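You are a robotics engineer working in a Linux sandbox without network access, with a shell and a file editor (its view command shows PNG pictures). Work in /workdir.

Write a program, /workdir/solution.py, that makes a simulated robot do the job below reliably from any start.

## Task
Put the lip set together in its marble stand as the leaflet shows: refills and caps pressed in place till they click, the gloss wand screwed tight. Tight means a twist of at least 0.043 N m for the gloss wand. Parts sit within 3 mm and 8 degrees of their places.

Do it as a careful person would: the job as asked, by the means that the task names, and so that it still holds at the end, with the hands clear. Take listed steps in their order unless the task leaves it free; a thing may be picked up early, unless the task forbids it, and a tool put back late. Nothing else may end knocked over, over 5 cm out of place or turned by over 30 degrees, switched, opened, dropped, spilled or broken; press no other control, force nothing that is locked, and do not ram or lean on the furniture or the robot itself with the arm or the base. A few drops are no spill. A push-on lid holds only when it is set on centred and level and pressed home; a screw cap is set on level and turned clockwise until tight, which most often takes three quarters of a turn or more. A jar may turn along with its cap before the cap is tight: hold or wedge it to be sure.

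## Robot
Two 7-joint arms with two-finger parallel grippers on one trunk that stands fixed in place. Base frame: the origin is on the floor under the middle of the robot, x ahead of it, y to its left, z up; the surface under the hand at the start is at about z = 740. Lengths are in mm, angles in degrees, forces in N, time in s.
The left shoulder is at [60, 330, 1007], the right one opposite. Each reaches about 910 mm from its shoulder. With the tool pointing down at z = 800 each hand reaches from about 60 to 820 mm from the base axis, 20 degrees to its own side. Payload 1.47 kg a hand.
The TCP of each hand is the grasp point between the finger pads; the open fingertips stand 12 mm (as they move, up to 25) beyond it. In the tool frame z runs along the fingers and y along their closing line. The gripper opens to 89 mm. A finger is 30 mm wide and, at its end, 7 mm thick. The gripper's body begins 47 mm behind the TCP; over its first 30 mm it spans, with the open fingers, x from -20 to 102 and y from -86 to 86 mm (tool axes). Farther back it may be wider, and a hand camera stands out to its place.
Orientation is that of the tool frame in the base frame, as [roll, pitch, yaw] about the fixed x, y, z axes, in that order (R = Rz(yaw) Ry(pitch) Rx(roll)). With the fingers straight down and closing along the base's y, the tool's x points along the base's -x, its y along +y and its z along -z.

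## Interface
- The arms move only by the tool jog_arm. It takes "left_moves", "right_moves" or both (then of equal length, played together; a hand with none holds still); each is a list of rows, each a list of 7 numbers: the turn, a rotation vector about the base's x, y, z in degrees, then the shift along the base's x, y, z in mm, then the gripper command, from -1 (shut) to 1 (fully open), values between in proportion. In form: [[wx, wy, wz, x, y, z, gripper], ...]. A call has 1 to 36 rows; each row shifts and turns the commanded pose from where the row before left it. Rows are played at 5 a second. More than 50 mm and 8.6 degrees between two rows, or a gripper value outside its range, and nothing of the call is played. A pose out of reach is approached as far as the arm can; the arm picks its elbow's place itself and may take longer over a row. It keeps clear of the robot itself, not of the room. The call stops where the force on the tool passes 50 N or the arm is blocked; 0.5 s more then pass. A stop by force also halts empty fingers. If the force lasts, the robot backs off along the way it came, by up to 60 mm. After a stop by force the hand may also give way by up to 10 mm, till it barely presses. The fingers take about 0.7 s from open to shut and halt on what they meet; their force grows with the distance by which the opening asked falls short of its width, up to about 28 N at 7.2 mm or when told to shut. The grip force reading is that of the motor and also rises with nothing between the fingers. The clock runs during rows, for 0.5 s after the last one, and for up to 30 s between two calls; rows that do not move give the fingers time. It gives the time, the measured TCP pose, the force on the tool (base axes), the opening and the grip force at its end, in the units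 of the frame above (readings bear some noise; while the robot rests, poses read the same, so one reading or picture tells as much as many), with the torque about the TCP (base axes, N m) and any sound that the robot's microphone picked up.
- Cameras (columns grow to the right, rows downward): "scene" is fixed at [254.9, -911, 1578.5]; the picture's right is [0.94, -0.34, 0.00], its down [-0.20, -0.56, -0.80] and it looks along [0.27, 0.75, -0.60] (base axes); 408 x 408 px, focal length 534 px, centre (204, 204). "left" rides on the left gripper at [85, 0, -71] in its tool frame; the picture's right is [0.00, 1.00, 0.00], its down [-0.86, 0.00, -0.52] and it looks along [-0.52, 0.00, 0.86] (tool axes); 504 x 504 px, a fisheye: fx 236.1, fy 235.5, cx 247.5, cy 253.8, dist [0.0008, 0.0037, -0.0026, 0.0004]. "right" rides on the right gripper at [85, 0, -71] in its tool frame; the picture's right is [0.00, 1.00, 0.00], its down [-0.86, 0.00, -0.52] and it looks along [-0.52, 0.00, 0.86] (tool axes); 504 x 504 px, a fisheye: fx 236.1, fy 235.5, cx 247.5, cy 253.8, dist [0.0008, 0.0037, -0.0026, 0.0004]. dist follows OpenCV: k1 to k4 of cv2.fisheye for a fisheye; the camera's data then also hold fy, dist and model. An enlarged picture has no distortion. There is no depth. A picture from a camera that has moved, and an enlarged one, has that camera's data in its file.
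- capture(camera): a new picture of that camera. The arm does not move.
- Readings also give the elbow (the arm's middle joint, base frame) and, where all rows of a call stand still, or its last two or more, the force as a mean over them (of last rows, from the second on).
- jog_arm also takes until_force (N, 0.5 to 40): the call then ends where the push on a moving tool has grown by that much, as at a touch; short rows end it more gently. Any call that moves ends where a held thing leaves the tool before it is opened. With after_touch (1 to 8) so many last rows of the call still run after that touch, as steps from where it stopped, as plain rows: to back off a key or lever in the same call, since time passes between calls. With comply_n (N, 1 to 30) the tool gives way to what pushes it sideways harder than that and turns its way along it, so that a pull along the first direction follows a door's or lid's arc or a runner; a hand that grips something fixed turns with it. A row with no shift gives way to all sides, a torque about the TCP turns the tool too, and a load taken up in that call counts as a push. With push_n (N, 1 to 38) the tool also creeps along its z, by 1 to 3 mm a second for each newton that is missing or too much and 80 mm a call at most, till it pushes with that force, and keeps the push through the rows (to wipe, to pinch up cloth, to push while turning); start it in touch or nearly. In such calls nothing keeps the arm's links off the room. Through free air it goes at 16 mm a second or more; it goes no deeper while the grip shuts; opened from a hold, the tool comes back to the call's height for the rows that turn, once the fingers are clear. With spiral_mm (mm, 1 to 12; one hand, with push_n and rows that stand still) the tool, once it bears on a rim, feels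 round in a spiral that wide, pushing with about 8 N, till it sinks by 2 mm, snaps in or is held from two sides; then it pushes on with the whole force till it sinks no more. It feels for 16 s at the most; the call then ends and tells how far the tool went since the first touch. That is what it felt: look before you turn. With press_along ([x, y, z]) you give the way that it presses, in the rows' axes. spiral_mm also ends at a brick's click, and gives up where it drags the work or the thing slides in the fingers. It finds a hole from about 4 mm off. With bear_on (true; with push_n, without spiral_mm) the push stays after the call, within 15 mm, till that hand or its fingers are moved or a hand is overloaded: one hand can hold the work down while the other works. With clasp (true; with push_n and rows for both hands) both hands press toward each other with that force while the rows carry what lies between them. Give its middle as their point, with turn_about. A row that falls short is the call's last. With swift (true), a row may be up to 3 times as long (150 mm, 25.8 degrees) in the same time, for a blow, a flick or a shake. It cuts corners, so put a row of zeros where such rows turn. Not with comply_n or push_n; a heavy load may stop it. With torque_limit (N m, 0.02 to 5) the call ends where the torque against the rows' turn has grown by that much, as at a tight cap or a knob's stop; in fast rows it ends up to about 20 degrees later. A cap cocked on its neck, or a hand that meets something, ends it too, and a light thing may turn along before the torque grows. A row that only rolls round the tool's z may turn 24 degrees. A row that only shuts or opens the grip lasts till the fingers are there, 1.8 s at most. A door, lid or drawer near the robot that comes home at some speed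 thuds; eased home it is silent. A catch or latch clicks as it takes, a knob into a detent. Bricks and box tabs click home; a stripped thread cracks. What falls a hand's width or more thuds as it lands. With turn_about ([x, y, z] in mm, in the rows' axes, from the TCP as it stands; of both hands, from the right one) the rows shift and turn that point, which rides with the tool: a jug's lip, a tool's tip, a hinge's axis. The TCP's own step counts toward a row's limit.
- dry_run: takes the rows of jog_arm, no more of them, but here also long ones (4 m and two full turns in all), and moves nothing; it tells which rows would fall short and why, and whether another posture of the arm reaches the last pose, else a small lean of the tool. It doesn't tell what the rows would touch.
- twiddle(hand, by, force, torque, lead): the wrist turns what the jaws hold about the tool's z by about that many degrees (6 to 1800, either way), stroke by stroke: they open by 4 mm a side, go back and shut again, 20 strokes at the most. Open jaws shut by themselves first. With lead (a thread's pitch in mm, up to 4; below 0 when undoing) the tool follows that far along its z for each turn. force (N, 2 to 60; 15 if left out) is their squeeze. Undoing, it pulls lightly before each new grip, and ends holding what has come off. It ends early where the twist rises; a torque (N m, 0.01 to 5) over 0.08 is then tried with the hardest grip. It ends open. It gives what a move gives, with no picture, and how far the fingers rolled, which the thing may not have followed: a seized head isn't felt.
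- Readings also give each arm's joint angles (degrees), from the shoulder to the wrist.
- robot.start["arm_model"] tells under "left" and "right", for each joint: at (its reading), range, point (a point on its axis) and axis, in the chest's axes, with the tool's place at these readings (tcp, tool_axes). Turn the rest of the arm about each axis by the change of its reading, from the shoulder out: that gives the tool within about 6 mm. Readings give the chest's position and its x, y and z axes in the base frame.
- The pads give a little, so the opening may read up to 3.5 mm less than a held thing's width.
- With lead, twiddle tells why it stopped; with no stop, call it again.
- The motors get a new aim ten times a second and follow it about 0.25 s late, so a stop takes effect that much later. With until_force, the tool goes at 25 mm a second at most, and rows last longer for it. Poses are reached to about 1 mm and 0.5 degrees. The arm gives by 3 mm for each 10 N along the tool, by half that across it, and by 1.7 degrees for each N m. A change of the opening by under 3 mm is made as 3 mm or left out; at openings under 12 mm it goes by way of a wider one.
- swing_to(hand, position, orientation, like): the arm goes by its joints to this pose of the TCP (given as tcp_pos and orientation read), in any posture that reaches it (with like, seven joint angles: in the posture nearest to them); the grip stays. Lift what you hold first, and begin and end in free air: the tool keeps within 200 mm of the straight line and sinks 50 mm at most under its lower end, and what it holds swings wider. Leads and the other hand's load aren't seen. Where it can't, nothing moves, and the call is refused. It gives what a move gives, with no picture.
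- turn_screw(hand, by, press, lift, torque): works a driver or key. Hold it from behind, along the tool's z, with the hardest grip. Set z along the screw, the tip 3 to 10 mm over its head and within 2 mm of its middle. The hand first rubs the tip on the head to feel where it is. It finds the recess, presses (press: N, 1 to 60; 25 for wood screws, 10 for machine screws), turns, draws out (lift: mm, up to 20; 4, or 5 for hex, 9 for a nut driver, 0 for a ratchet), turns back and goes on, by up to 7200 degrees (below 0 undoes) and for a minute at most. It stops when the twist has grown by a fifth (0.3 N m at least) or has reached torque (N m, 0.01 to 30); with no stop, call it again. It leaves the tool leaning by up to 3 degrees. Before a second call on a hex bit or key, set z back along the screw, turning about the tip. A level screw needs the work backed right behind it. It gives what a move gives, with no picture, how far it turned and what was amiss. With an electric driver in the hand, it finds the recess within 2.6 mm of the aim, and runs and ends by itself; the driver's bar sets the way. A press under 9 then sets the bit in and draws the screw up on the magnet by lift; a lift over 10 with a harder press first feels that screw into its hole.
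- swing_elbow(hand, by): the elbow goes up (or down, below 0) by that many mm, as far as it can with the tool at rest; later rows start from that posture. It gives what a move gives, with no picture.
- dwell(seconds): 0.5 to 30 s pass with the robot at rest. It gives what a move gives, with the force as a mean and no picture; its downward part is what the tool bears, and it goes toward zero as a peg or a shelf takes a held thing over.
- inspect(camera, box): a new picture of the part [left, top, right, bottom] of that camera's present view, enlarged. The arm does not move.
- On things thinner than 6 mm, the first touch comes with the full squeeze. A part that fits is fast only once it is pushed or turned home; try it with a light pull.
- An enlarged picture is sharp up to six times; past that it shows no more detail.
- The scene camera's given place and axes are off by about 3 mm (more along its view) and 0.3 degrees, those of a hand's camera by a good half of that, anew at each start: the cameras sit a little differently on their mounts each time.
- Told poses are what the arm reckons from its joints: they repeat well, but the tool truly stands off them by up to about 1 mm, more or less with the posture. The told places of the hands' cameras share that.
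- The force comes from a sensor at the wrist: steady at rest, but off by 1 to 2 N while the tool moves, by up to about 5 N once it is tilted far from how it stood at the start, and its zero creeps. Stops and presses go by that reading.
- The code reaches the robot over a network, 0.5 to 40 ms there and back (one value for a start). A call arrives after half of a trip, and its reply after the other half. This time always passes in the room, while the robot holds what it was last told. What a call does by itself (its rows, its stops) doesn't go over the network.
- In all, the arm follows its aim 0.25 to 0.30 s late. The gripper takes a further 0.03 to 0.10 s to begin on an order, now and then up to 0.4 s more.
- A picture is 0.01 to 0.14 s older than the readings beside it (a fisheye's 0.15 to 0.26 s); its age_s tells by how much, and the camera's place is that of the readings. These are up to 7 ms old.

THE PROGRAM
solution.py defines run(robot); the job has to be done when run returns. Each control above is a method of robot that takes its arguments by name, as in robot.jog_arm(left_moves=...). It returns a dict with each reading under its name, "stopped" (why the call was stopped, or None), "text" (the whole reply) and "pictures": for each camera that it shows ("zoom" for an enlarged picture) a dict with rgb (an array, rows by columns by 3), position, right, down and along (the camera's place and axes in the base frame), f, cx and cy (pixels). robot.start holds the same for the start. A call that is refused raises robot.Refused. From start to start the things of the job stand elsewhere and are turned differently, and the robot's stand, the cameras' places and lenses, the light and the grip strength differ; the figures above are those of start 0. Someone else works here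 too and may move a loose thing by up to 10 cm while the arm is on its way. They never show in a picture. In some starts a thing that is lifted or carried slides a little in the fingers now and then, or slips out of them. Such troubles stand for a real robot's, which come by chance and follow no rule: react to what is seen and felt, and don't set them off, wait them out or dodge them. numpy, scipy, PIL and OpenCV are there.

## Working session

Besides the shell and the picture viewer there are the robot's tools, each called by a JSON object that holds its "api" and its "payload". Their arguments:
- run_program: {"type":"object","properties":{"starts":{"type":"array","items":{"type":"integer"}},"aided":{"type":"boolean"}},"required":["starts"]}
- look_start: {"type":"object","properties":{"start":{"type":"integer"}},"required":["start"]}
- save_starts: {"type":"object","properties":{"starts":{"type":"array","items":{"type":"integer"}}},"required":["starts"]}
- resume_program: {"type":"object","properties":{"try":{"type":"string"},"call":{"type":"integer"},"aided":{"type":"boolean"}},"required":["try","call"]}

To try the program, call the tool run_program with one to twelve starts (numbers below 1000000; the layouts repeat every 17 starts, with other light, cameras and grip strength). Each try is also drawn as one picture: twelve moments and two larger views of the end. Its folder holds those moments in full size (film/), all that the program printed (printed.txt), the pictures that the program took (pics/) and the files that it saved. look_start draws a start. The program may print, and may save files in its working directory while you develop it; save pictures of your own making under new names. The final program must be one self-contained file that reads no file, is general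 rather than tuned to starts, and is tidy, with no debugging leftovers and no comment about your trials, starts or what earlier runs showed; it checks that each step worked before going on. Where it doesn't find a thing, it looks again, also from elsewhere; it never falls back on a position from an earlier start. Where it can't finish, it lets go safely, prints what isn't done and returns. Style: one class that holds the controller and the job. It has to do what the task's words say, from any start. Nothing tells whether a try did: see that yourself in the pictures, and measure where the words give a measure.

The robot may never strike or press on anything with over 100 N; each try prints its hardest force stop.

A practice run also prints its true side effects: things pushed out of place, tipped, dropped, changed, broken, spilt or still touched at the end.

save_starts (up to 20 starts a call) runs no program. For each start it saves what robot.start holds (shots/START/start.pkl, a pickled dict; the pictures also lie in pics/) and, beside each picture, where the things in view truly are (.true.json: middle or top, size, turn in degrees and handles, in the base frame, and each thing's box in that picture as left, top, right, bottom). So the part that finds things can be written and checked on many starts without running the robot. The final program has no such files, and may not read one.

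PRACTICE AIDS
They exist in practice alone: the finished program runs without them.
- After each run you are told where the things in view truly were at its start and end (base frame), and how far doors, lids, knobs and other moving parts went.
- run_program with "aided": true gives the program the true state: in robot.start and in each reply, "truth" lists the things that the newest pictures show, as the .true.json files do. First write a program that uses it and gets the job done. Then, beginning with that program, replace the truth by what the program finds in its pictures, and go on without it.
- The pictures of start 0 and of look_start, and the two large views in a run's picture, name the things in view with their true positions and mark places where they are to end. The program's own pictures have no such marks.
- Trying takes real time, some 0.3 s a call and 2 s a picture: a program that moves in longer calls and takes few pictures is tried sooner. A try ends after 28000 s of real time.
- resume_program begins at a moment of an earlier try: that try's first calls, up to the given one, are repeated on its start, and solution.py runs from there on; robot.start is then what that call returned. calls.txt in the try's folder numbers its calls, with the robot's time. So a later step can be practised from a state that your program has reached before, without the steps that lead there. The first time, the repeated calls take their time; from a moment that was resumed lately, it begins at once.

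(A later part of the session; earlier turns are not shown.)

View /workdir/pics/m.png

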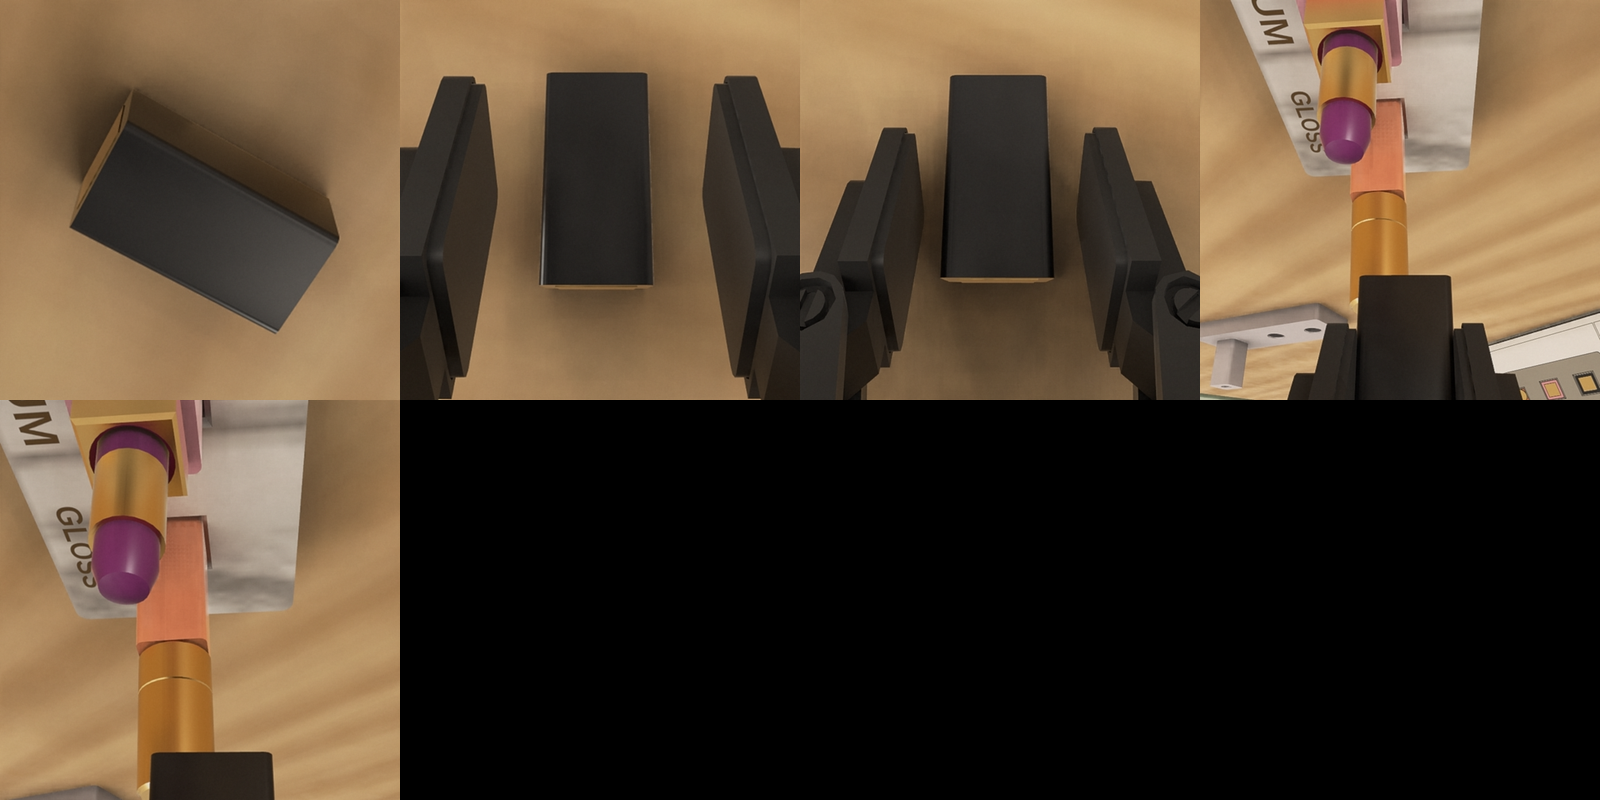

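```bash
cd /workdir; ls -la; cat xlib.py; cat kin.py; cat xl2.py
```

```text
total 68
drwxr-xr-x  6 agent agent 4096 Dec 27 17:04 .
drwxr-xr-x 22 root  root  4096 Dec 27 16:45 ..
-rw-r--r--  1 agent agent 1329 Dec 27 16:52 grid.py
-rw-r--r--  1 agent agent 1880 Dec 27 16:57 kin.py
-rw-r--r--  1 agent agent  462 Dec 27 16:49 lay.py
-rw-r--r--  1 agent agent  539 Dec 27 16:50 mont.py
drwxr-xr-x  2 agent agent 4096 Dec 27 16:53 pics
-rw-r--r--  1 agent agent 1658 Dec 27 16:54 rect.py
drwxr-xr-x 15 agent agent 4096 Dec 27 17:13 runs
drwxr-xr-x 28 agent agent 4096 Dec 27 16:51 shots
-rw-r--r--  1 agent agent 9550 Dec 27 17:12 solution.py
drwxr-xr-x  3 agent agent 4096 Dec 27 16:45 start0
-rw-r--r--  1 agent agent  822 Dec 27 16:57 t1.py
-rw-r--r--  1 agent agent 2154 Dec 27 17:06 xl2.py
-rw-r--r--  1 agent agent 3260 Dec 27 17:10 xlib.py
import numpy as np, pickle, time
from scipy.spatial.transform import Rotation as Rot
from PIL import Image
class X:
    def __init__(s,robot):
        s.r=robot; s.last=robot.start; s.grip={'left':1.0,'right':1.0}; s.log=[]
    def pose(s,h):
        return np.array(s.last[h+'_tcp_pos'],float), Rot.from_euler('xyz',s.last[h+'_orientation'],degrees=True).as_matrix()
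    def jog(s,h,rows,**k):
        t=time.time()
        s.last=s.r.jog_arm(**{h+'_moves':[list(map(float,r)) for r in rows]},**k)
        s.dt=time.time()-t
        return s.last
    def move(s,h,p=None,R=None,g=None,step=40,**k):
        p0,R0=s.pose(h)
        p=p0 if p is None else np.array(p,float); R=R0 if R is None else R
        if g is not None: s.grip[h]=g
        w=Rot.from_matrix(R@R0.T).as_rotvec(degrees=True); d=p-p0
        n=int(max(1,np.ceil(np.linalg.norm(d)/step),np.ceil(np.linalg.norm(w)/8)))
        rows=[list(w/n)+list(d/n)+[s.grip[h]]]*n
        for i in range(0,n,36): s.jog(h,rows[i:i+36],**k)
        return s.last
    def hold(s,h,g,n=1):
        s.grip[h]=g
        return s.jog(h,[[0]*6+[g]]*n)
    def show(s,h,tag=''):
        l=s.last
        print(tag,'t',l['t'],l[h+'_tcp_pos'],l[h+'_orientation'],'F',l[h+'_force'],'T',l[h+'_wrist_torque'],'w',l[h+'_width'],l[h+'_finger_force'],'stop',(l['stopped'] or '')[:90])
    def project(s,cam,P):
        P=np.atleast_2d(P)-cam['position']; x=P@cam['right'];y=P@cam['down'];z=P@cam['along']
        if cam.get('model')=='fisheye':
            r=np.hypot(x,y)+1e-9;th=np.arctan2(r,z);k=cam['dist'];td=th*(1+k[0]*th**2+k[1]*th**4+k[2]*th**6+k[3]*th**8)
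            return np.stack([cam['cx']+cam['f']*td*x/r,cam['cy']+cam['fy']*td*y/r],1)
        return np.stack([cam['cx']+cam['f']*x/z,cam['cy']+cam['f']*y/z],1)
    def handcam(s,h):
        p,R=s.pose(h); c=dict(f=236.1,fy=235.5,cx=247.5,cy=253.8,dist=[0.0008,0.0037,-0.0026,0.0004],model='fisheye',rgb=np.zeros((504,504,3)))
        c.update(position=p+R@[85,0,-71],right=R@[0,1,0],down=R@[-.8559,0,-.5172],along=R@[-.5172,0,.8559]); return c
    def zoom(s,name,P,rad,tag):
        cam=s.r.start['pictures']['scene'] if name=='scene' else s.handcam(name)
        uv=s.project(cam,P)[0]; half=cam['f']*rad/np.linalg.norm(np.array(P)-cam['position'])
        n=cam['rgb'].shape[0]
        box=[int(max(0,uv[0]-half)),int(max(0,uv[1]-half)),int(min(n,uv[0]+half)),int(min(n,uv[1]+half))]
        t=time.time(); r=s.r.inspect(camera=name,box=box); 
        z=r['pictures']['zoom']; Image.fromarray(z['rgb']).save(tag+'.png')
        s.log.append(dict(tag=tag,cam=name,box=box,pic=dict(z),state={k:v for k,v in s.last.items() if k!='pictures'},truth=r.get('truth')))
        return z
    def snap(s,name,tag):
        r=s.r.capture(camera=name); z=r['pictures'][name]; Image.fromarray(z['rgb']).save(tag+'.png')
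        s.log.append(dict(tag=tag,cam=name,pic=dict(z),state={k:v for k,v in s.last.items() if k!='pictures'},truth=r.get('truth')))
        return z
    def save(s):
        pickle.dump(s.log,open('log.pkl','wb'))
def down(yaw,tilt=0):
    "tool pointing down, its -x along yaw; tilt>0 leans the fingers toward yaw"
    return Rot.from_euler('z',yaw,degrees=True).as_matrix()@Rot.from_euler('y',-tilt,degrees=True).as_matrix()@np.diag([-1.,1,-1])
class Kin:
    def __init__(s,start):
        s.m={}
        C=np.array(start['chest position']);A=np.array(start['chest axes']).T
        for h in ('left','right'):
            m=start['arm_model'][h]
            ax=np.array(m['axis'])@A.T; ax/=np.linalg.norm(ax,axis=1)[:,None]
            s.m[h]=dict(at=np.array(m['at']),range=np.array(m['range']),axis=ax,point=np.array(m['point'])@A.T+C,tcp=A@m['tcp']+C,R=Rot.from_matrix(A@np.array(m['tool_axes']).T).as_matrix())
    def fk(s,h,q):
        m=s.m[h]; q=np.atleast_2d(q); n=len(q)
        R=np.tile(np.eye(3),(n,1,1)); t=np.zeros((n,3)); axes=[];pts=[]
        for j in range(7):
            a=R@m['axis'][j]; p=R@m['point'][j]+t; axes.append(a);pts.append(p)
            Rj=Rot.from_rotvec(a*(q[:,j:j+1]-m['at'][j]),degrees=True).as_matrix()
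            R=Rj@R; t=np.einsum('nij,nj->ni',Rj,t-p)+p
        return R@m['tcp']+t,R@m['R'],np.stack(axes,1),np.stack(pts,1)
    def ik(s,h,P,R,sw=0):
        m=s.m[h]; P=np.atleast_2d(P); n=len(P); R=np.reshape(R,(n,3,3))
        d=P-R[:,:,2]*247-m['point'][0]
        q=np.tile([0,30,0,90,0,90,0.],(n,1)); q[:,0]=np.degrees(np.arctan2(d[:,1],d[:,0]))*m['axis'][0][2]
        p,Rq,ax,pt=s.fk(h,q); 
        v=np.einsum('nji,nj->ni',Rq,R[:,:,0]); q[:,6]=np.degrees(np.arctan2(v[:,1],v[:,0]))*np.sign(np.sum(ax[:,6]*Rq[:,:,2],1))
        for it in range(40):
            p,Rq,ax,pt=s.fk(h,q)
            e=np.concatenate([(P-p)/300,Rot.from_matrix(R@Rq.transpose(0,2,1)).as_rotvec(),(sw-ax[:,3,2:])*.3],1)
            g=np.cross(ax,ax[:,3:4])[:,:,2:]*.3; g[:,3:]=0
            J=np.concatenate([np.cross(ax,p[:,None]-pt)/300,ax,g],2)
            dq=(J@np.linalg.solve(J.transpose(0,2,1)@J+.002*np.eye(7),e[:,:,None]))[:,:,0]
            q+=np.degrees(dq/np.maximum(1,np.abs(dq).max(1,keepdims=True)/.4))
        q=(q+180)%360-180
        return q,np.linalg.norm(e[:,:6],axis=1)*300
def G(w): return w/89*2-1
np.set_printoptions(precision=1,suppress=True,linewidth=150)
def ax(d): d=np.radians(d); return np.array([np.cos(d),np.sin(d),0])
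class Y(X):
    def __init__(s,robot):
        X.__init__(s,robot); s.k=Kin(robot.start); s.cmd={h:s.pose(h) for h in ('left','right')}
        s.grip={h:(1.0 if robot.start[h+'_width']>85 else -1 if robot.start[h+'_finger_force']>5 else G(robot.start[h+'_width'])) for h in ('left','right')}
    def swing(s,h,P,R,sw=0):
        q,e=s.k.ik(h,P,R,sw)
        s.last=s.r.swing_to(hand=h,position=list(map(float,P)),orientation=Rot.from_matrix(R).as_euler('xyz',degrees=True).tolist(),like=q[0].tolist())
        s.cmd[h]=(np.array(P,float),R)
    def move(s,h,p=None,R=None,g=None,step=30,**k):
        p0,R0=s.cmd[h]
        p=p0 if p is None else np.array(p,float); R=R0 if R is None else R
        if g is not None: s.grip[h]=g
        w=Rot.from_matrix(R@R0.T).as_rotvec(degrees=True); d=p-p0
        n=int(max(1,np.ceil(np.linalg.norm(d)/step),np.ceil(np.linalg.norm(w)/8)))
        rows=[list(w/n)+list(d/n)+[s.grip[h]]]*n
        s.jog(h,rows,**k)
        s.cmd[h]=s.pose(h) if (s.last['stopped'] or 'push_n' in k) else (p,R)
        return s.last
    def show(s,h,tag=''):
        X.show(s,h,tag)
        ex=[l for l in s.last['text'].split('\n') if not l.startswith(('t:','left_','right_','chest','left joints','right joints'))]
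        ex=[l for l in ex if not l.startswith('stopped')]
        if ex: print('    >>',ex,[k for k in s.last if not k.startswith(('left','right','chest','stopped')) and k not in('t','text','truth','pictures','stopped')])
    def th(s,name,near=None):
        c=[t for t in s.last['truth'] if name in t['name']]
        if near is not None: c.sort(key=lambda t:np.linalg.norm(np.array(t['centre'][:2])-near[:2]))
        return c[0]
    def say(s,name,near=None):
        t=s.th(name,near); print('    truth',t['name'],t['centre'],t['yaw'],t['tilt'],t['foot_top_z'])
    def up(s,h,z=950): s.move(h,[*s.cmd[h][0][:2],z])
    def pick(s,h,P,R,w):
        s.swing(h,[P[0],P[1],950],R); s.move(h,P,g=G(w+16)); s.move(h); s.hold(h,-1); s.show(h,'gripped'); s.up(h)
```

```bash
cd /workdir; ls runs; ls shots; ls shots/7 shots/7/pics; cat lay.py; python3 lay.py | head -150
```

```text
002_start1
003_start9
005_start9
006_start9
007_start7
008_start7
009_start24
009_start41
009_start7
010_start7
011_start7
012_start7
013_start7
0
1
10
1000
11
12
13
14
15
16
17
18
19
2
20
27
3
34
4
44
5
5000
6
7
8
9
shots/7:
pics
start.pkl

shots/7/pics:
000_left.json
000_left.png
000_left.true.json
000_right.json
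000_right.png
000_right.true.json
000_scene.json
000_scene.png
000_scene.true.json
import json,glob
for s in range(17):
    seen={}
    for c in ['scene','left','right']:
        for t in json.load(open(f'shots/{s}/pics/000_{c}.true.json'))['things']:
            seen[(t['name'],tuple(t['centre']))]=t
    print('start',s)
    for k,t in sorted(seen.items()):
        print('   ',t['name'],t['centre'],t['size'],t['yaw'],t['tilt'],t['foot_top_z'], {a:b for a,b in t.items() if a not in('name','centre','size','yaw','tilt','foot_top_z','box')})
start 0
    gloss wand [576.0, -258.0, 799.0] [19.0, 19.0, 81.0] -124.0 0 [759.0, 840.0] {}
    lip gloss tube [779.0, 12.0, 772.0] [18.0, 18.0, 65.0] -103.0 0 [740.0, 805.0] {}
    lipstick case [644.0, 331.0, 762.0] [25.0, 25.0, 44.0] 54.0 0 [740.0, 784.0] {}
    lipstick case [780.0, -71.0, 762.0] [25.0, 25.0, 44.0] -34.0 0 [740.0, 784.0] {}
    lipstick refill [607.0, -211.0, 778.0] [14.0, 14.0, 68.0] -124.0 0 [744.0, 811.0] {}
    lipstick refill [632.0, -175.0, 778.0] [14.0, 14.0, 68.0] -124.0 0 [744.0, 811.0] {}
    marble lipstick stand [520.0, 128.0, 753.0] [170.0, 72.0, 26.0] 40.0 0 [740.0, 766.0] {}
    refill holder [603.0, -218.0, 771.0] [150.0, 56.0, 62.0] -124.0 0 [740.0, 802.0] {}
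    square lipstick cap [674.0, 189.0, 752.0] [25.0, 25.0, 48.0] 85.0 90 [740.0, 765.0] {}
    square lipstick cap [686.0, -90.0, 752.0] [25.0, 25.0, 48.0] 64.0 90 [740.0, 765.0] {}
start 1
    gloss wand [656.0, -291.0, 799.0] [19.0, 19.0, 81.0] -117.0 0 [759.0, 840.0] {}
    lip gloss tube [595.0, -5.0, 772.0] [18.0, 18.0, 65.0] 93.0 0 [740.0, 805.0] {}
    lipstick case [583.0, 255.0, 762.0] [25.0, 25.0, 44.0] 95.0 0 [740.0, 784.0] {}
    lipstick case [669.0, 357.0, 762.0] [25.0, 25.0, 44.0] -45.0 0 [740.0, 784.0] {}
    lipstick refill [681.0, -241.0, 778.0] [14.0, 14.0, 68.0] -117.0 0 [744.0, 811.0] {}
    lipstick refill [701.0, -202.0, 778.0] [14.0, 14.0, 68.0] -117.0 0 [744.0, 811.0] {}
    marble lipstick stand [436.0, -58.0, 753.0] [170.0, 72.0, 26.0] 131.0 0 [740.0, 766.0] {}
    refill holder [678.0, -249.0, 771.0] [150.0, 56.0, 62.0] -117.0 0 [740.0, 802.0] {}
    square lipstick cap [591.0, 364.0, 752.0] [25.0, 25.0, 48.0] 91.0 90 [740.0, 765.0] {}
    square lipstick cap [652.0, 176.0, 752.0] [25.0, 25.0, 48.0] 179.0 90 [740.0, 765.0] {}
start 2
    gloss wand [551.0, -304.0, 799.0] [19.0, 19.0, 81.0] -54.0 0 [759.0, 840.0] {}
    lip gloss tube [562.0, 137.0, 772.0] [18.0, 18.0, 65.0] 63.0 0 [740.0, 805.0] {}
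    lipstick case [502.0, -103.0, 762.0] [25.0, 25.0, 44.0] -104.0 0 [740.0, 784.0] {}
    lipstick case [575.0, 63.0, 762.0] [25.0, 25.0, 44.0] 14.0 0 [740.0, 784.0] {}
    lipstick refill [492.0, -224.0, 778.0] [14.0, 14.0, 68.0] -54.0 0 [744.0, 811.0] {}
    lipstick refill [518.0, -259.0, 778.0] [14.0, 14.0, 68.0] -54.0 0 [744.0, 811.0] {}
    marble lipstick stand [736.0, -222.0, 753.0] [170.0, 72.0, 26.0] -83.0 0 [740.0, 766.0] {}
    refill holder [523.0, -266.0, 771.0] [150.0, 56.0, 62.0] -54.0 0 [740.0, 802.0] {}
    square lipstick cap [568.0, -61.0, 752.0] [25.0, 25.0, 48.0] -145.0 90 [740.0, 765.0] {}
    square lipstick cap [701.0, -36.0, 752.0] [25.0, 25.0, 48.0] 177.0 90 [740.0, 765.0] {}
start 3
    gloss wand [480.0, -293.0, 799.0] [19.0, 19.0, 81.0] -128.0 0 [759.0, 840.0] {}
    lip gloss tube [658.0, -284.0, 772.0] [18.0, 18.0, 65.0] 48.0 0 [740.0, 805.0] {}
    lipstick case [455.0, 13.0, 762.0] [25.0, 25.0, 44.0] -100.0 0 [740.0, 784.0] {}
    lipstick case [543.0, 254.0, 762.0] [25.0, 25.0, 44.0] -39.0 0 [740.0, 784.0] {}
    lipstick refill [514.0, -249.0, 778.0] [14.0, 14.0, 68.0] -128.0 0 [744.0, 811.0] {}
    lipstick refill [541.0, -214.0, 778.0] [14.0, 14.0, 68.0] -128.0 0 [744.0, 811.0] {}
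    marble lipstick stand [639.0, 45.0, 753.0] [170.0, 72.0, 26.0] 158.0 0 [740.0, 766.0] {}
    refill holder [510.0, -255.0, 771.0] [150.0, 56.0, 62.0] -128.0 0 [740.0, 802.0] {}
    square lipstick cap [583.0, 163.0, 752.0] [25.0, 25.0, 48.0] -89.0 90 [740.0, 765.0] {}
    square lipstick cap [759.0, 155.0, 752.0] [25.0, 25.0, 48.0] -27.0 90 [740.0, 765.0] {}
start 4
    gloss wand [669.0, -85.0, 799.0] [19.0, 19.0, 81.0] -62.0 0 [759.0, 840.0] {}
    lip gloss tube [676.0, 274.0, 772.0] [18.0, 18.0, 65.0] -90.0 0 [740.0, 805.0] {}
    lipstick case [485.0, 192.0, 762.0] [25.0, 25.0, 44.0] -89.0 0 [740.0, 784.0] {}
    lipstick case [783.0, 398.0, 762.0] [25.0, 25.0, 44.0] -76.0 0 [740.0, 784.0] {}
    lipstick refill [622.0, 3.0, 778.0] [14.0, 14.0, 68.0] -62.0 0 [744.0, 811.0] {}
    lipstick refill [643.0, -36.0, 778.0] [14.0, 14.0, 68.0] -62.0 0 [744.0, 811.0] {}
    marble lipstick stand [384.0, 65.0, 753.0] [170.0, 72.0, 26.0] 25.0 0 [740.0, 766.0] {}
    refill holder [646.0, -43.0, 771.0] [150.0, 56.0, 62.0] -62.0 0 [740.0, 802.0] {}
    square lipstick cap [497.0, 338.0, 752.0] [25.0, 25.0, 48.0] 55.0 90 [740.0, 765.0] {}
    square lipstick cap [620.0, 317.0, 752.0] [25.0, 25.0, 48.0] 130.0 90 [740.0, 765.0] {}
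start 5
    gloss wand [666.0, -269.0, 799.0] [19.0, 19.0, 81.0] -109.0 0 [759.0, 840.0] {}
    lip gloss tube [445.0, -233.0, 772.0] [18.0, 18.0, 65.0] 48.0 0 [740.0, 805.0] {}
    lipstick case [504.0, -110.0, 762.0] [25.0, 25.0, 44.0] -75.0 0 [740.0, 784.0] {}
    lipstick case [574.0, 283.0, 762.0] [25.0, 25.0, 44.0] 100.0 0 [740.0, 784.0] {}
    lipstick refill [684.0, -216.0, 778.0] [14.0, 14.0, 68.0] -109.0 0 [744.0, 811.0] {}
    lipstick refill [698.0, -175.0, 778.0] [14.0, 14.0, 68.0] -109.0 0 [744.0, 811.0] {}
    marble lipstick stand [570.0, 62.0, 753.0] [170.0, 72.0, 26.0] 41.0 0 [740.0, 766.0] {}
    refill holder [682.0, -224.0, 771.0] [150.0, 56.0, 62.0] -109.0 0 [740.0, 802.0] {}
    square lipstick cap [655.0, 262.0, 752.0] [25.0, 25.0, 48.0] 136.0 90 [740.0, 765.0] {}
    square lipstick cap [755.0, 159.0, 752.0] [25.0, 25.0, 48.0] -149.0 90 [740.0, 765.0] {}
start 6
    gloss wand [611.0, -207.0, 799.0] [19.0, 19.0, 81.0] -60.0 0 [759.0, 840.0] {}
    lip gloss tube [719.0, -152.0, 772.0] [18.0, 18.0, 65.0] -92.0 0 [740.0, 805.0] {}
    lipstick case [554.0, 227.0, 762.0] [25.0, 25.0, 44.0] -97.0 0 [740.0, 784.0] {}
    lipstick case [730.0, 109.0, 762.0] [25.0, 25.0, 44.0] 23.0 0 [740.0, 784.0] {}
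    lipstick refill [561.0, -120.0, 778.0] [14.0, 14.0, 68.0] -60.0 0 [744.0, 811.0] {}
    lipstick refill [583.0, -158.0, 778.0] [14.0, 14.0, 68.0] -60.0 0 [744.0, 811.0] {}
    marble lipstick stand [603.0, -16.0, 753.0] [170.0, 72.0, 26.0] 9.0 0 [740.0, 766.0] {}
    refill holder [587.0, -165.0, 771.0] [150.0, 56.0, 62.0] -60.0 0 [740.0, 802.0] {}
    square lipstick cap [395.0, 224.0, 752.0] [25.0, 25.0, 48.0] -69.0 90 [740.0, 765.0] {}
    square lipstick cap [579.0, 79.0, 752.0] [25.0, 25.0, 48.0] 20.0 90 [740.0, 765.0] {}
start 7
    gloss wand [567.0, -310.0, 799.0] [19.0, 19.0, 81.0] -113.0 0 [759.0, 840.0] {}
    lip gloss tube [679.0, -128.0, 772.0] [18.0, 18.0, 65.0] 24.0 0 [740.0, 805.0] {}
    lipstick case [599.0, 277.0, 762.0] [25.0, 25.0, 44.0] 12.0 0 [740.0, 784.0] {}
    lipstick case [617.0, 165.0, 762.0] [25.0, 25.0, 44.0] -164.0 0 [740.0, 784.0] {}
    lipstick refill [588.0, -258.0, 778.0] [14.0, 14.0, 68.0] -113.0 0 [744.0, 811.0] {}
    lipstick refill [605.0, -217.0, 778.0] [14.0, 14.0, 68.0] -113.0 0 [744.0, 811.0] {}
    marble lipstick stand [490.0, 29.0, 753.0] [170.0, 72.0, 26.0] -46.0 0 [740.0, 766.0] {}
    refill holder [585.0, -265.0, 771.0] [150.0, 56.0, 62.0] -113.0 0 [740.0, 802.0] {}
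    square lipstick cap [665.0, 19.0, 752.0] [25.0, 25.0, 48.0] 176.0 90 [740.0, 765.0] {}
    square lipstick cap [694.0, 254.0, 752.0] [25.0, 25.0, 48.0] -174.0 90 [740.0, 765.0] {}
start 8
    gloss wand [567.0, -193.0, 799.0] [19.0, 19.0, 81.0] -68.0 0 [759.0, 840.0] {}
    lip gloss tube [659.0, -325.0, 772.0] [18.0, 18.0, 65.0] -169.0 0 [740.0, 805.0] {}
    lipstick case [558.0, 44.0, 762.0] [25.0, 25.0, 44.0] 164.0 0 [740.0, 784.0] {}
    lipstick case [746.0, 71.0, 762.0] [25.0, 25.0, 44.0] 143.0 0 [740.0, 784.0] {}
    lipstick refill [529.0, -101.0, 778.0] [14.0, 14.0, 68.0] -68.0 0 [744.0, 811.0] {}
    lipstick refill [546.0, -141.0, 778.0] [14.0, 14.0, 68.0] -68.0 0 [744.0, 811.0] {}
    marble lipstick stand [629.0, 183.0, 753.0] [170.0, 72.0, 26.0] -57.0 0 [740.0, 766.0] {}
    refill holder [549.0, -149.0, 771.0] [150.0, 56.0, 62.0] -68.0 0 [740.0, 802.0] {}
    square lipstick cap [501.0, 267.0, 752.0] [25.0, 25.0, 48.0] -49.0 90 [740.0, 765.0] {}
    square lipstick cap [715.0, 333.0, 752.0] [25.0, 25.0, 48.0] -164.0 90 [740.0, 765.0] {}
start 9
    gloss wand [760.0, -356.0, 799.0] [19.0, 19.0, 81.0] -77.0 0 [759.0, 840.0] {}
    lip gloss tube [557.0, -365.0, 772.0] [18.0, 18.0, 65.0] 13.0 0 [740.0, 805.0] {}
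    lipstick case [594.0, -178.0, 762.0] [25.0, 25.0, 44.0] 64.0 0 [740.0, 784.0] {}
    lipstick case [659.0, 299.0, 762.0] [25.0, 25.0, 44.0] -132.0 0 [740.0, 784.0] {}
    lipstick refill [737.0, -259.0, 778.0] [14.0, 14.0, 68.0] -77.0 0 [744.0, 811.0] {}
    lipstick refill [747.0, -301.0, 778.0] [14.0, 14.0, 68.0] -77.0 0 [744.0, 811.0] {}
    marble lipstick stand [641.0, 34.0, 753.0] [170.0, 72.0, 26.0] 0.0 0 [740.0, 766.0] {}
    refill holder [749.0, -309.0, 771.0] [150.0, 56.0, 62.0] -77.0 0 [740.0, 802.0] {}
    square lipstick cap [424.0, 5.0, 752.0] [25.0, 25.0, 48.0] -121.0 90 [740.0, 765.0] {}
    square lipstick cap [483.0, -60.0, 752.0] [25.0, 25.0, 48.0] 87.0 90 [740.0, 765.0] {}
start 10
    gloss wand [690.0, -140.0, 799.0] [19.0, 19.0, 81.0] -94.0 0 [759.0, 840.0] {}
    lip gloss tube [507.0, 184.0, 772.0] [18.0, 18.0, 65.0] -116.0 0 [740.0, 805.0] {}
    lipstick case [588.0, 167.0, 762.0] [25.0, 25.0, 44.0] -30.0 0 [740.0, 784.0] {}
    lipstick case [867.0, 394.0, 762.0] [25.0, 25.0, 44.0] -126.0 0 [740.0, 784.0] {}
    lipstick refill [694.0, -84.0, 778.0] [14.0, 14.0, 68.0] -94.0 0 [744.0, 811.0] {}
    lipstick refill [697.0, -40.0, 778.0] [14.0, 14.0, 68.0] -94.0 0 [744.0, 811.0] {}
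    marble lipstick stand [776.0, 270.0, 753.0] [170.0, 72.0, 26.0] 55.0 0 [740.0, 766.0] {}
    refill holder [694.0, -92.0, 771.0] [150.0, 56.0, 62.0] -94.0 0 [740.0, 802.0] {}
    square lipstick cap [597.0, 336.0, 752.0] [25.0, 25.0, 48.0] -28.0 90 [740.0, 765.0] {}
    square lipstick cap [771.0, 56.0, 752.0] [25.0, 25.0, 48.0] -99.0 90 [740.0, 765.0] {}
start 11
    gloss wand [623.0, -152.0, 799.0] [19.0, 19.0, 81.0] -103.0 0 [759.0, 840.0] {}
    lip gloss tube [742.0, -77.0, 772.0] [18.0, 18.0, 65.0] -163.0 0 [740.0, 805.0] {}
    lipstick case [518.0, -51.0, 762.0] [25.0, 25.0, 44.0] -36.0 0 [740.0, 784.0] {}
    lipstick case [589.0, 14.0, 762.0] [25.0, 25.0, 44.0] 80.0 0 [740.0, 784.0] {}
    lipstick refill [636.0, -98.0, 778.0] [14.0, 14.0, 68.0] -103.0 0 [744.0, 811.0] {}
    lipstick refill [646.0, -55.0, 778.0] [14.0, 14.0, 68.0] -103.0 0 [744.0, 811.0] {}
    marble lipstick stand [526.0, 103.0, 753.0] [170.0, 72.0, 26.0] -177.0 0 [740.0, 766.0] {}
    refill holder [634.0, -106.0, 771.0] [150.0, 56.0, 62.0] -103.0 0 [740.0, 802.0] {}
    square lipstick cap [573.0, 216.0, 752.0] [25.0, 25.0, 48.0] -157.0 90 [740.0, 765.0] {}
    square lipstick cap [750.0, 113.0, 752.0] [25.0, 25.0, 48.0] 177.0 90 [740.0, 765.0] {}
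start 12
    gloss wand [670.0, -298.0, 799.0] [19.0, 19.0, 81.0] -60.0 0 [759.0, 840.0] {}
    lip gloss tube [594.0, 47.0, 772.0] [18.0, 18.0, 65.0] -30.0 0 [740.0, 805.0] {}
    lipstick case [427.0, 258.0, 762.0] [25.0, 25.0, 44.0] 111.0 0 [740.0, 784.0] {}
    lipstick case [723.0, 300.0, 762.0] [25.0, 25.0, 44.0] -81.0 0 [740.0, 784.0] {}
    lipstick refill [620.0, -211.0, 778.0] [14.0, 14.0, 68.0] -60.0 0 [744.0, 811.0] {}
    lipstick refill [642.0, -249.0, 778.0] [14.0, 14.0, 68.0] -60.0 0 [744.0, 811.0] {}
    marble lipstick stand [645.0, -66.0, 753.0] [170.0, 72.0, 26.0] 10.0 0 [740.0, 766.0] {}
    refill holder [646.0, -256.0, 771.0] [150.0, 56.0, 62.0] -60.0 0 [740.0, 802.0] {}
    square lipstick cap [520.0, 151.0, 752.0] [25.0, 25.0, 48.0] -46.0 90 [740.0, 765.0] {}
    square lipstick cap [719.0, 95.0, 752.0] [25.0, 25.0, 48.0] 175.0 90 [740.0, 765.0] {}
start 13
    gloss wand [652.0, -192.0, 799.0] [19.0, 19.0, 81.0] -62.0 0 [759.0, 840.0] {}
    lip gloss tube [673.0, -31.0, 772.0] [18.0, 18.0, 65.0] -154.0 0 [740.0, 805.0] {}
    lipstick case [641.0, 275.0, 762.0] [25.0, 25.0, 44.0] 60.0 0 [740.0, 784.0] {}
    lipstick case [686.0, 159.0, 762.0] [25.0, 25.0, 44.0] 146.0 0 [740.0, 784.0] {}
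    lipstick refill [605.0, -104.0, 778.0] [14.0, 14.0, 68.0] -62.0 0 [744.0, 811.0] {}
    lipstick refill [626.0, -143.0, 778.0] [14.0, 14.0, 68.0] -62.0 0 [744.0, 811.0] {}
```

View /workdir/start0/pics/000_scene.png

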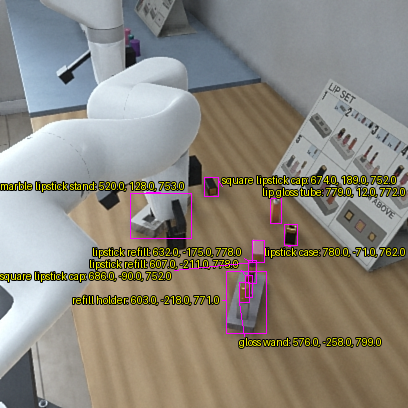

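View /workdir/start0/pics/000_left.png

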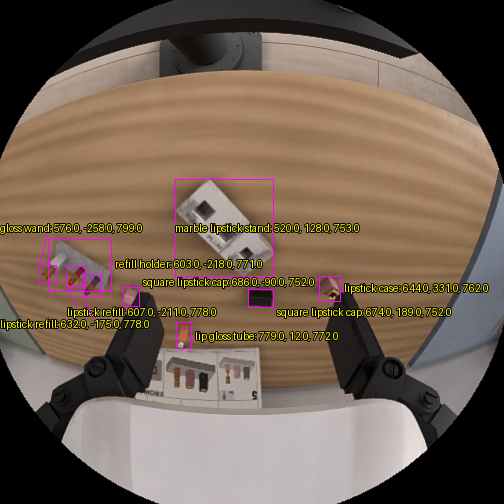

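```bash
cd /workdir; ls runs/005_start9 runs/006_start9 runs/008_start7 runs/009_start7 runs/012_start7 runs/013_start7; cat mont.py; cat rect.py; python3 -c "import cv2,scipy,numpy,PIL;print(cv2.__version__,scipy.__version__,numpy.__version__,PIL.__version__)"; python3 -V; cat shots/7/pics/000_left.true.json | head -60; pip list 2>/dev/null | head -40; which gcc cc
```

```text
runs/005_start9:
calls.txt
film
film.png
front_-0.1.png
front_-0.4.png
front_-0.7.png
front_-1.png
front_0.3.png
front_1.png
front_all.png
log.pkl
own_-0.1.png
own_-0.4.png
own_-0.7.png
own_-1.png
own_0.3.png
own_1.png
pics
printed.txt
side_25.png
side_all.png
side_open.png
solution.py

runs/006_start9:
calls.txt
case_obl.png
case_top.png
film
film.png
gloss_obl.png
gloss_top.png
holder_hole.png
log.pkl
pics
plum_top.png
printed.txt
refill_held.png
refill_pre.png
refill_scene.png
ruby_obl.png
ruby_top.png
solution.py
stand_obl.png
stand_top.png
tube_obl.png
tube_top.png
wand_held.png
wand_pre.png
wand_scene.png

runs/008_start7:
calls.txt
case-52_done.png
case-52_hover.png
case0_done.png
case0_hover.png
film
film.png
log.pkl
pics
printed.txt
refill-52_hover.png
refill-52_in.png
refill0_hover.png
refill0_in.png
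solution.py
tube_hover.png

runs/009_start7:
calls.txt
film
film.png
log.pkl
pics
printed.txt
refill-52_in.png
refill0_in.png
solution.py

runs/012_start7:
calls.txt
film
film.png
log.pkl
pics
printed.txt
solution.py
wand_done.png

runs/013_start7:
calls.txt
cap_a.png
cap_b.png
cap_c.png
cap_d.png
cap_e.png
film
film.png
pics
printed.txt
solution.py
import sys
from PIL import Image
def mont(files,out,cols=3,size=None):
    ims=[Image.open(f).convert('RGB') for f in files]
    if size: ims=[i.resize((size,int(size*i.size[1]/i.size[0])),Image.LANCZOS) for i in ims]
    w=max(i.size[0] for i in ims);h=max(i.size[1] for i in ims)
    rows=(len(ims)+cols-1)//cols
    M=Image.new('RGB',(cols*w,rows*h))
    for k,i in enumerate(ims): M.paste(i,((k%cols)*w,(k//cols)*h))
    M.save(out)
if __name__=='__main__':
    mont(sys.argv[4:],sys.argv[1],int(sys.argv[2]),int(sys.argv[3]) or None)
import pickle,sys,numpy as np,cv2
from xlib import *
x=X.__new__(X)
def rect(cam,O,ex,ey,half,N=640,stp=5,gam=1):
    sc=N/2/half
    u,v=np.meshgrid(np.arange(N),np.arange(N))
    P=np.array(O,float)+np.outer((u.ravel()-N/2)/sc,ex)+np.outer((v.ravel()-N/2)/sc,ey)
    uv=x.project(cam,P).astype(np.float32)
    im=cv2.remap(cam['rgb'],uv[:,0].reshape(N,N)-.5,uv[:,1].reshape(N,N)-.5,cv2.INTER_CUBIC)
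    im=(255*(im/255.)**gam).astype(np.uint8)
    ov=im.copy()
    for k in np.arange(-300,300,stp):
        a=int(round(N/2+k*sc))
        cv2.line(ov,(a,0),(a,N),(255,0,0) if k==0 else (0,120,255),1);cv2.line(ov,(0,a),(N,a),(255,0,0) if k==0 else (0,120,255),1)
        cv2.putText(im,str(k),(a-8,12),0,.35,(255,255,255),1);cv2.putText(im,str(k),(0,a),0,.35,(255,255,255),1)
    return cv2.addWeighted(ov,.3,im,.7,0)
def ax(d): d=np.radians(d); return np.array([np.cos(d),np.sin(d),0])
if __name__=='__main__':
    L={e['tag']:e for e in pickle.load(open('runs/006_start9/log.pkl','rb'))}
    for k in ['stand_top','ruby_top','case_obl']: print(L[k]['box'],{a:b for a,b in L[k]['pic'].items() if a!='rgb'})
    o=[rect(L['stand_top']['pic'],[641,34,766],ax(0),ax(-90),90,stp=10),
       rect(L['ruby_top']['pic'],[591,34,766],ax(0),ax(-90),24,stp=2),
       rect(L['gloss_top']['pic'],[691,34,766],ax(0),ax(-90),24,stp=2),
       rect(L['case_top']['pic'],[659,299,784],ax(-42),ax(-132),16,stp=2),
       rect(L['tube_top']['pic'],[557,-365,805],ax(13),ax(-77),12,stp=2),
       rect(L['case_obl']['pic'],np.array([659,299,762])-12.5*ax(-42),ax(48),[0,0,-1],30,stp=2)]
    Image.fromarray(np.vstack([np.hstack(o[:3]),np.hstack(o[3:])])).save('pics/m.png')
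4.12.0 1.16.1 2.3.5 12.3.0
Python 3.13.15
{"time_s": 0.0, "things": [{"name": "marble lipstick stand", "centre": [490.0, 29.0, 753.0], "size": [170.0, 72.0, 26.0], "yaw": -46.0, "tilt": 0, "foot_top_z": [740.0, 766.0], "box": [174, 186, 262, 272]}, {"name": "lipstick case", "centre": [617.0, 165.0, 762.0], "size": [25.0, 25.0, 44.0], "yaw": -164.0, "tilt": 0, "foot_top_z": [740.0, 784.0], "box": [275, 275, 291, 298]}, {"name": "lipstick case", "centre": [599.0, 277.0, 762.0], "size": [25.0, 25.0, 44.0], "yaw": 12.0, "tilt": 0, "foot_top_z": [740.0, 784.0], "box": [326, 268, 343, 289]}, {"name": "lip gloss tube", "centre": [679.0, -128.0, 772.0], "size": [18.0, 18.0, 65.0], "yaw": 24.0, "tilt": 0, "foot_top_z": [740.0, 805.0], "box": [153, 296, 165, 316]}, {"name": "lipstick refill", "centre": [588.0, -258.0, 778.0], "size": [14.0, 14.0, 68.0], "yaw": -113.0, "tilt": 0, "foot_top_z": [744.0, 811.0], "box": [90, 269, 106, 289]}, {"name": "square lipstick cap", "centre": [665.0, 19.0, 752.0], "size": [25.0, 25.0, 48.0], "yaw": 176.0, "tilt": 90, "foot_top_z": [740.0, 765.0], "box": [212, 289, 224, 312]}, {"name": "lipstick refill", "centre": [605.0, -217.0, 778.0], "size": [14.0, 14.0, 68.0], "yaw": -113.0, "tilt": 0, "foot_top_z": [744.0, 811.0], "box": [106, 275, 122, 295]}, {"name": "square lipstick cap", "centre": [694.0, 254.0, 752.0], "size": [25.0, 25.0, 48.0], "yaw": -174.0, "tilt": 90, "foot_top_z": [740.0, 765.0], "box": [310, 297, 324, 319]}, {"name": "gloss wand", "centre": [567.0, -310.0, 799.0], "size": [19.0, 19.0, 81.0], "yaw": -113.0, "tilt": 0, "foot_top_z": [759.0, 840.0], "box": [62, 272, 78, 290]}, {"name": "refill holder", "centre": [585.0, -265.0, 771.0], "size": [150.0, 56.0, 62.0], "yaw": -113.0, "tilt": 0, "foot_top_z": [740.0, 802.0], "box": [70,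 248, 131, 290]}]}which: no gcc in (/usr/local/sbin:/usr/local/bin:/usr/sbin:/usr/bin:/sbin:/bin)
which: no cc in (/usr/local/sbin:/usr/local/bin:/usr/sbin:/usr/bin:/sbin:/bin)
```

```bash
cd /workdir; R=runs/006_start9; python3 mont.py pics/m1.png 4 400 $R/case_obl.png $R/case_top.png $R/gloss_obl.png $R/stand_top.png $R/stand_obl.png $R/tube_obl.png $R/tube_top.png $R/refill_held.png $R/refill_pre.png $R/wand_held.png $R/wand_pre.png $R/holder_hole.png; R=runs/008_start7; python3 mont.py pics/m2.png 4 400 $R/case-52_hover.png $R/case-52_done.png $R/case0_hover.png $R/tube_hover.png $R/refill-52_hover.png $R/refill-52_in.png $R/refill0_hover.png runs/012_start7/wand_done.png runs/013_start7/cap_{a,b,c,d}.png
```

```text
(no output)
```

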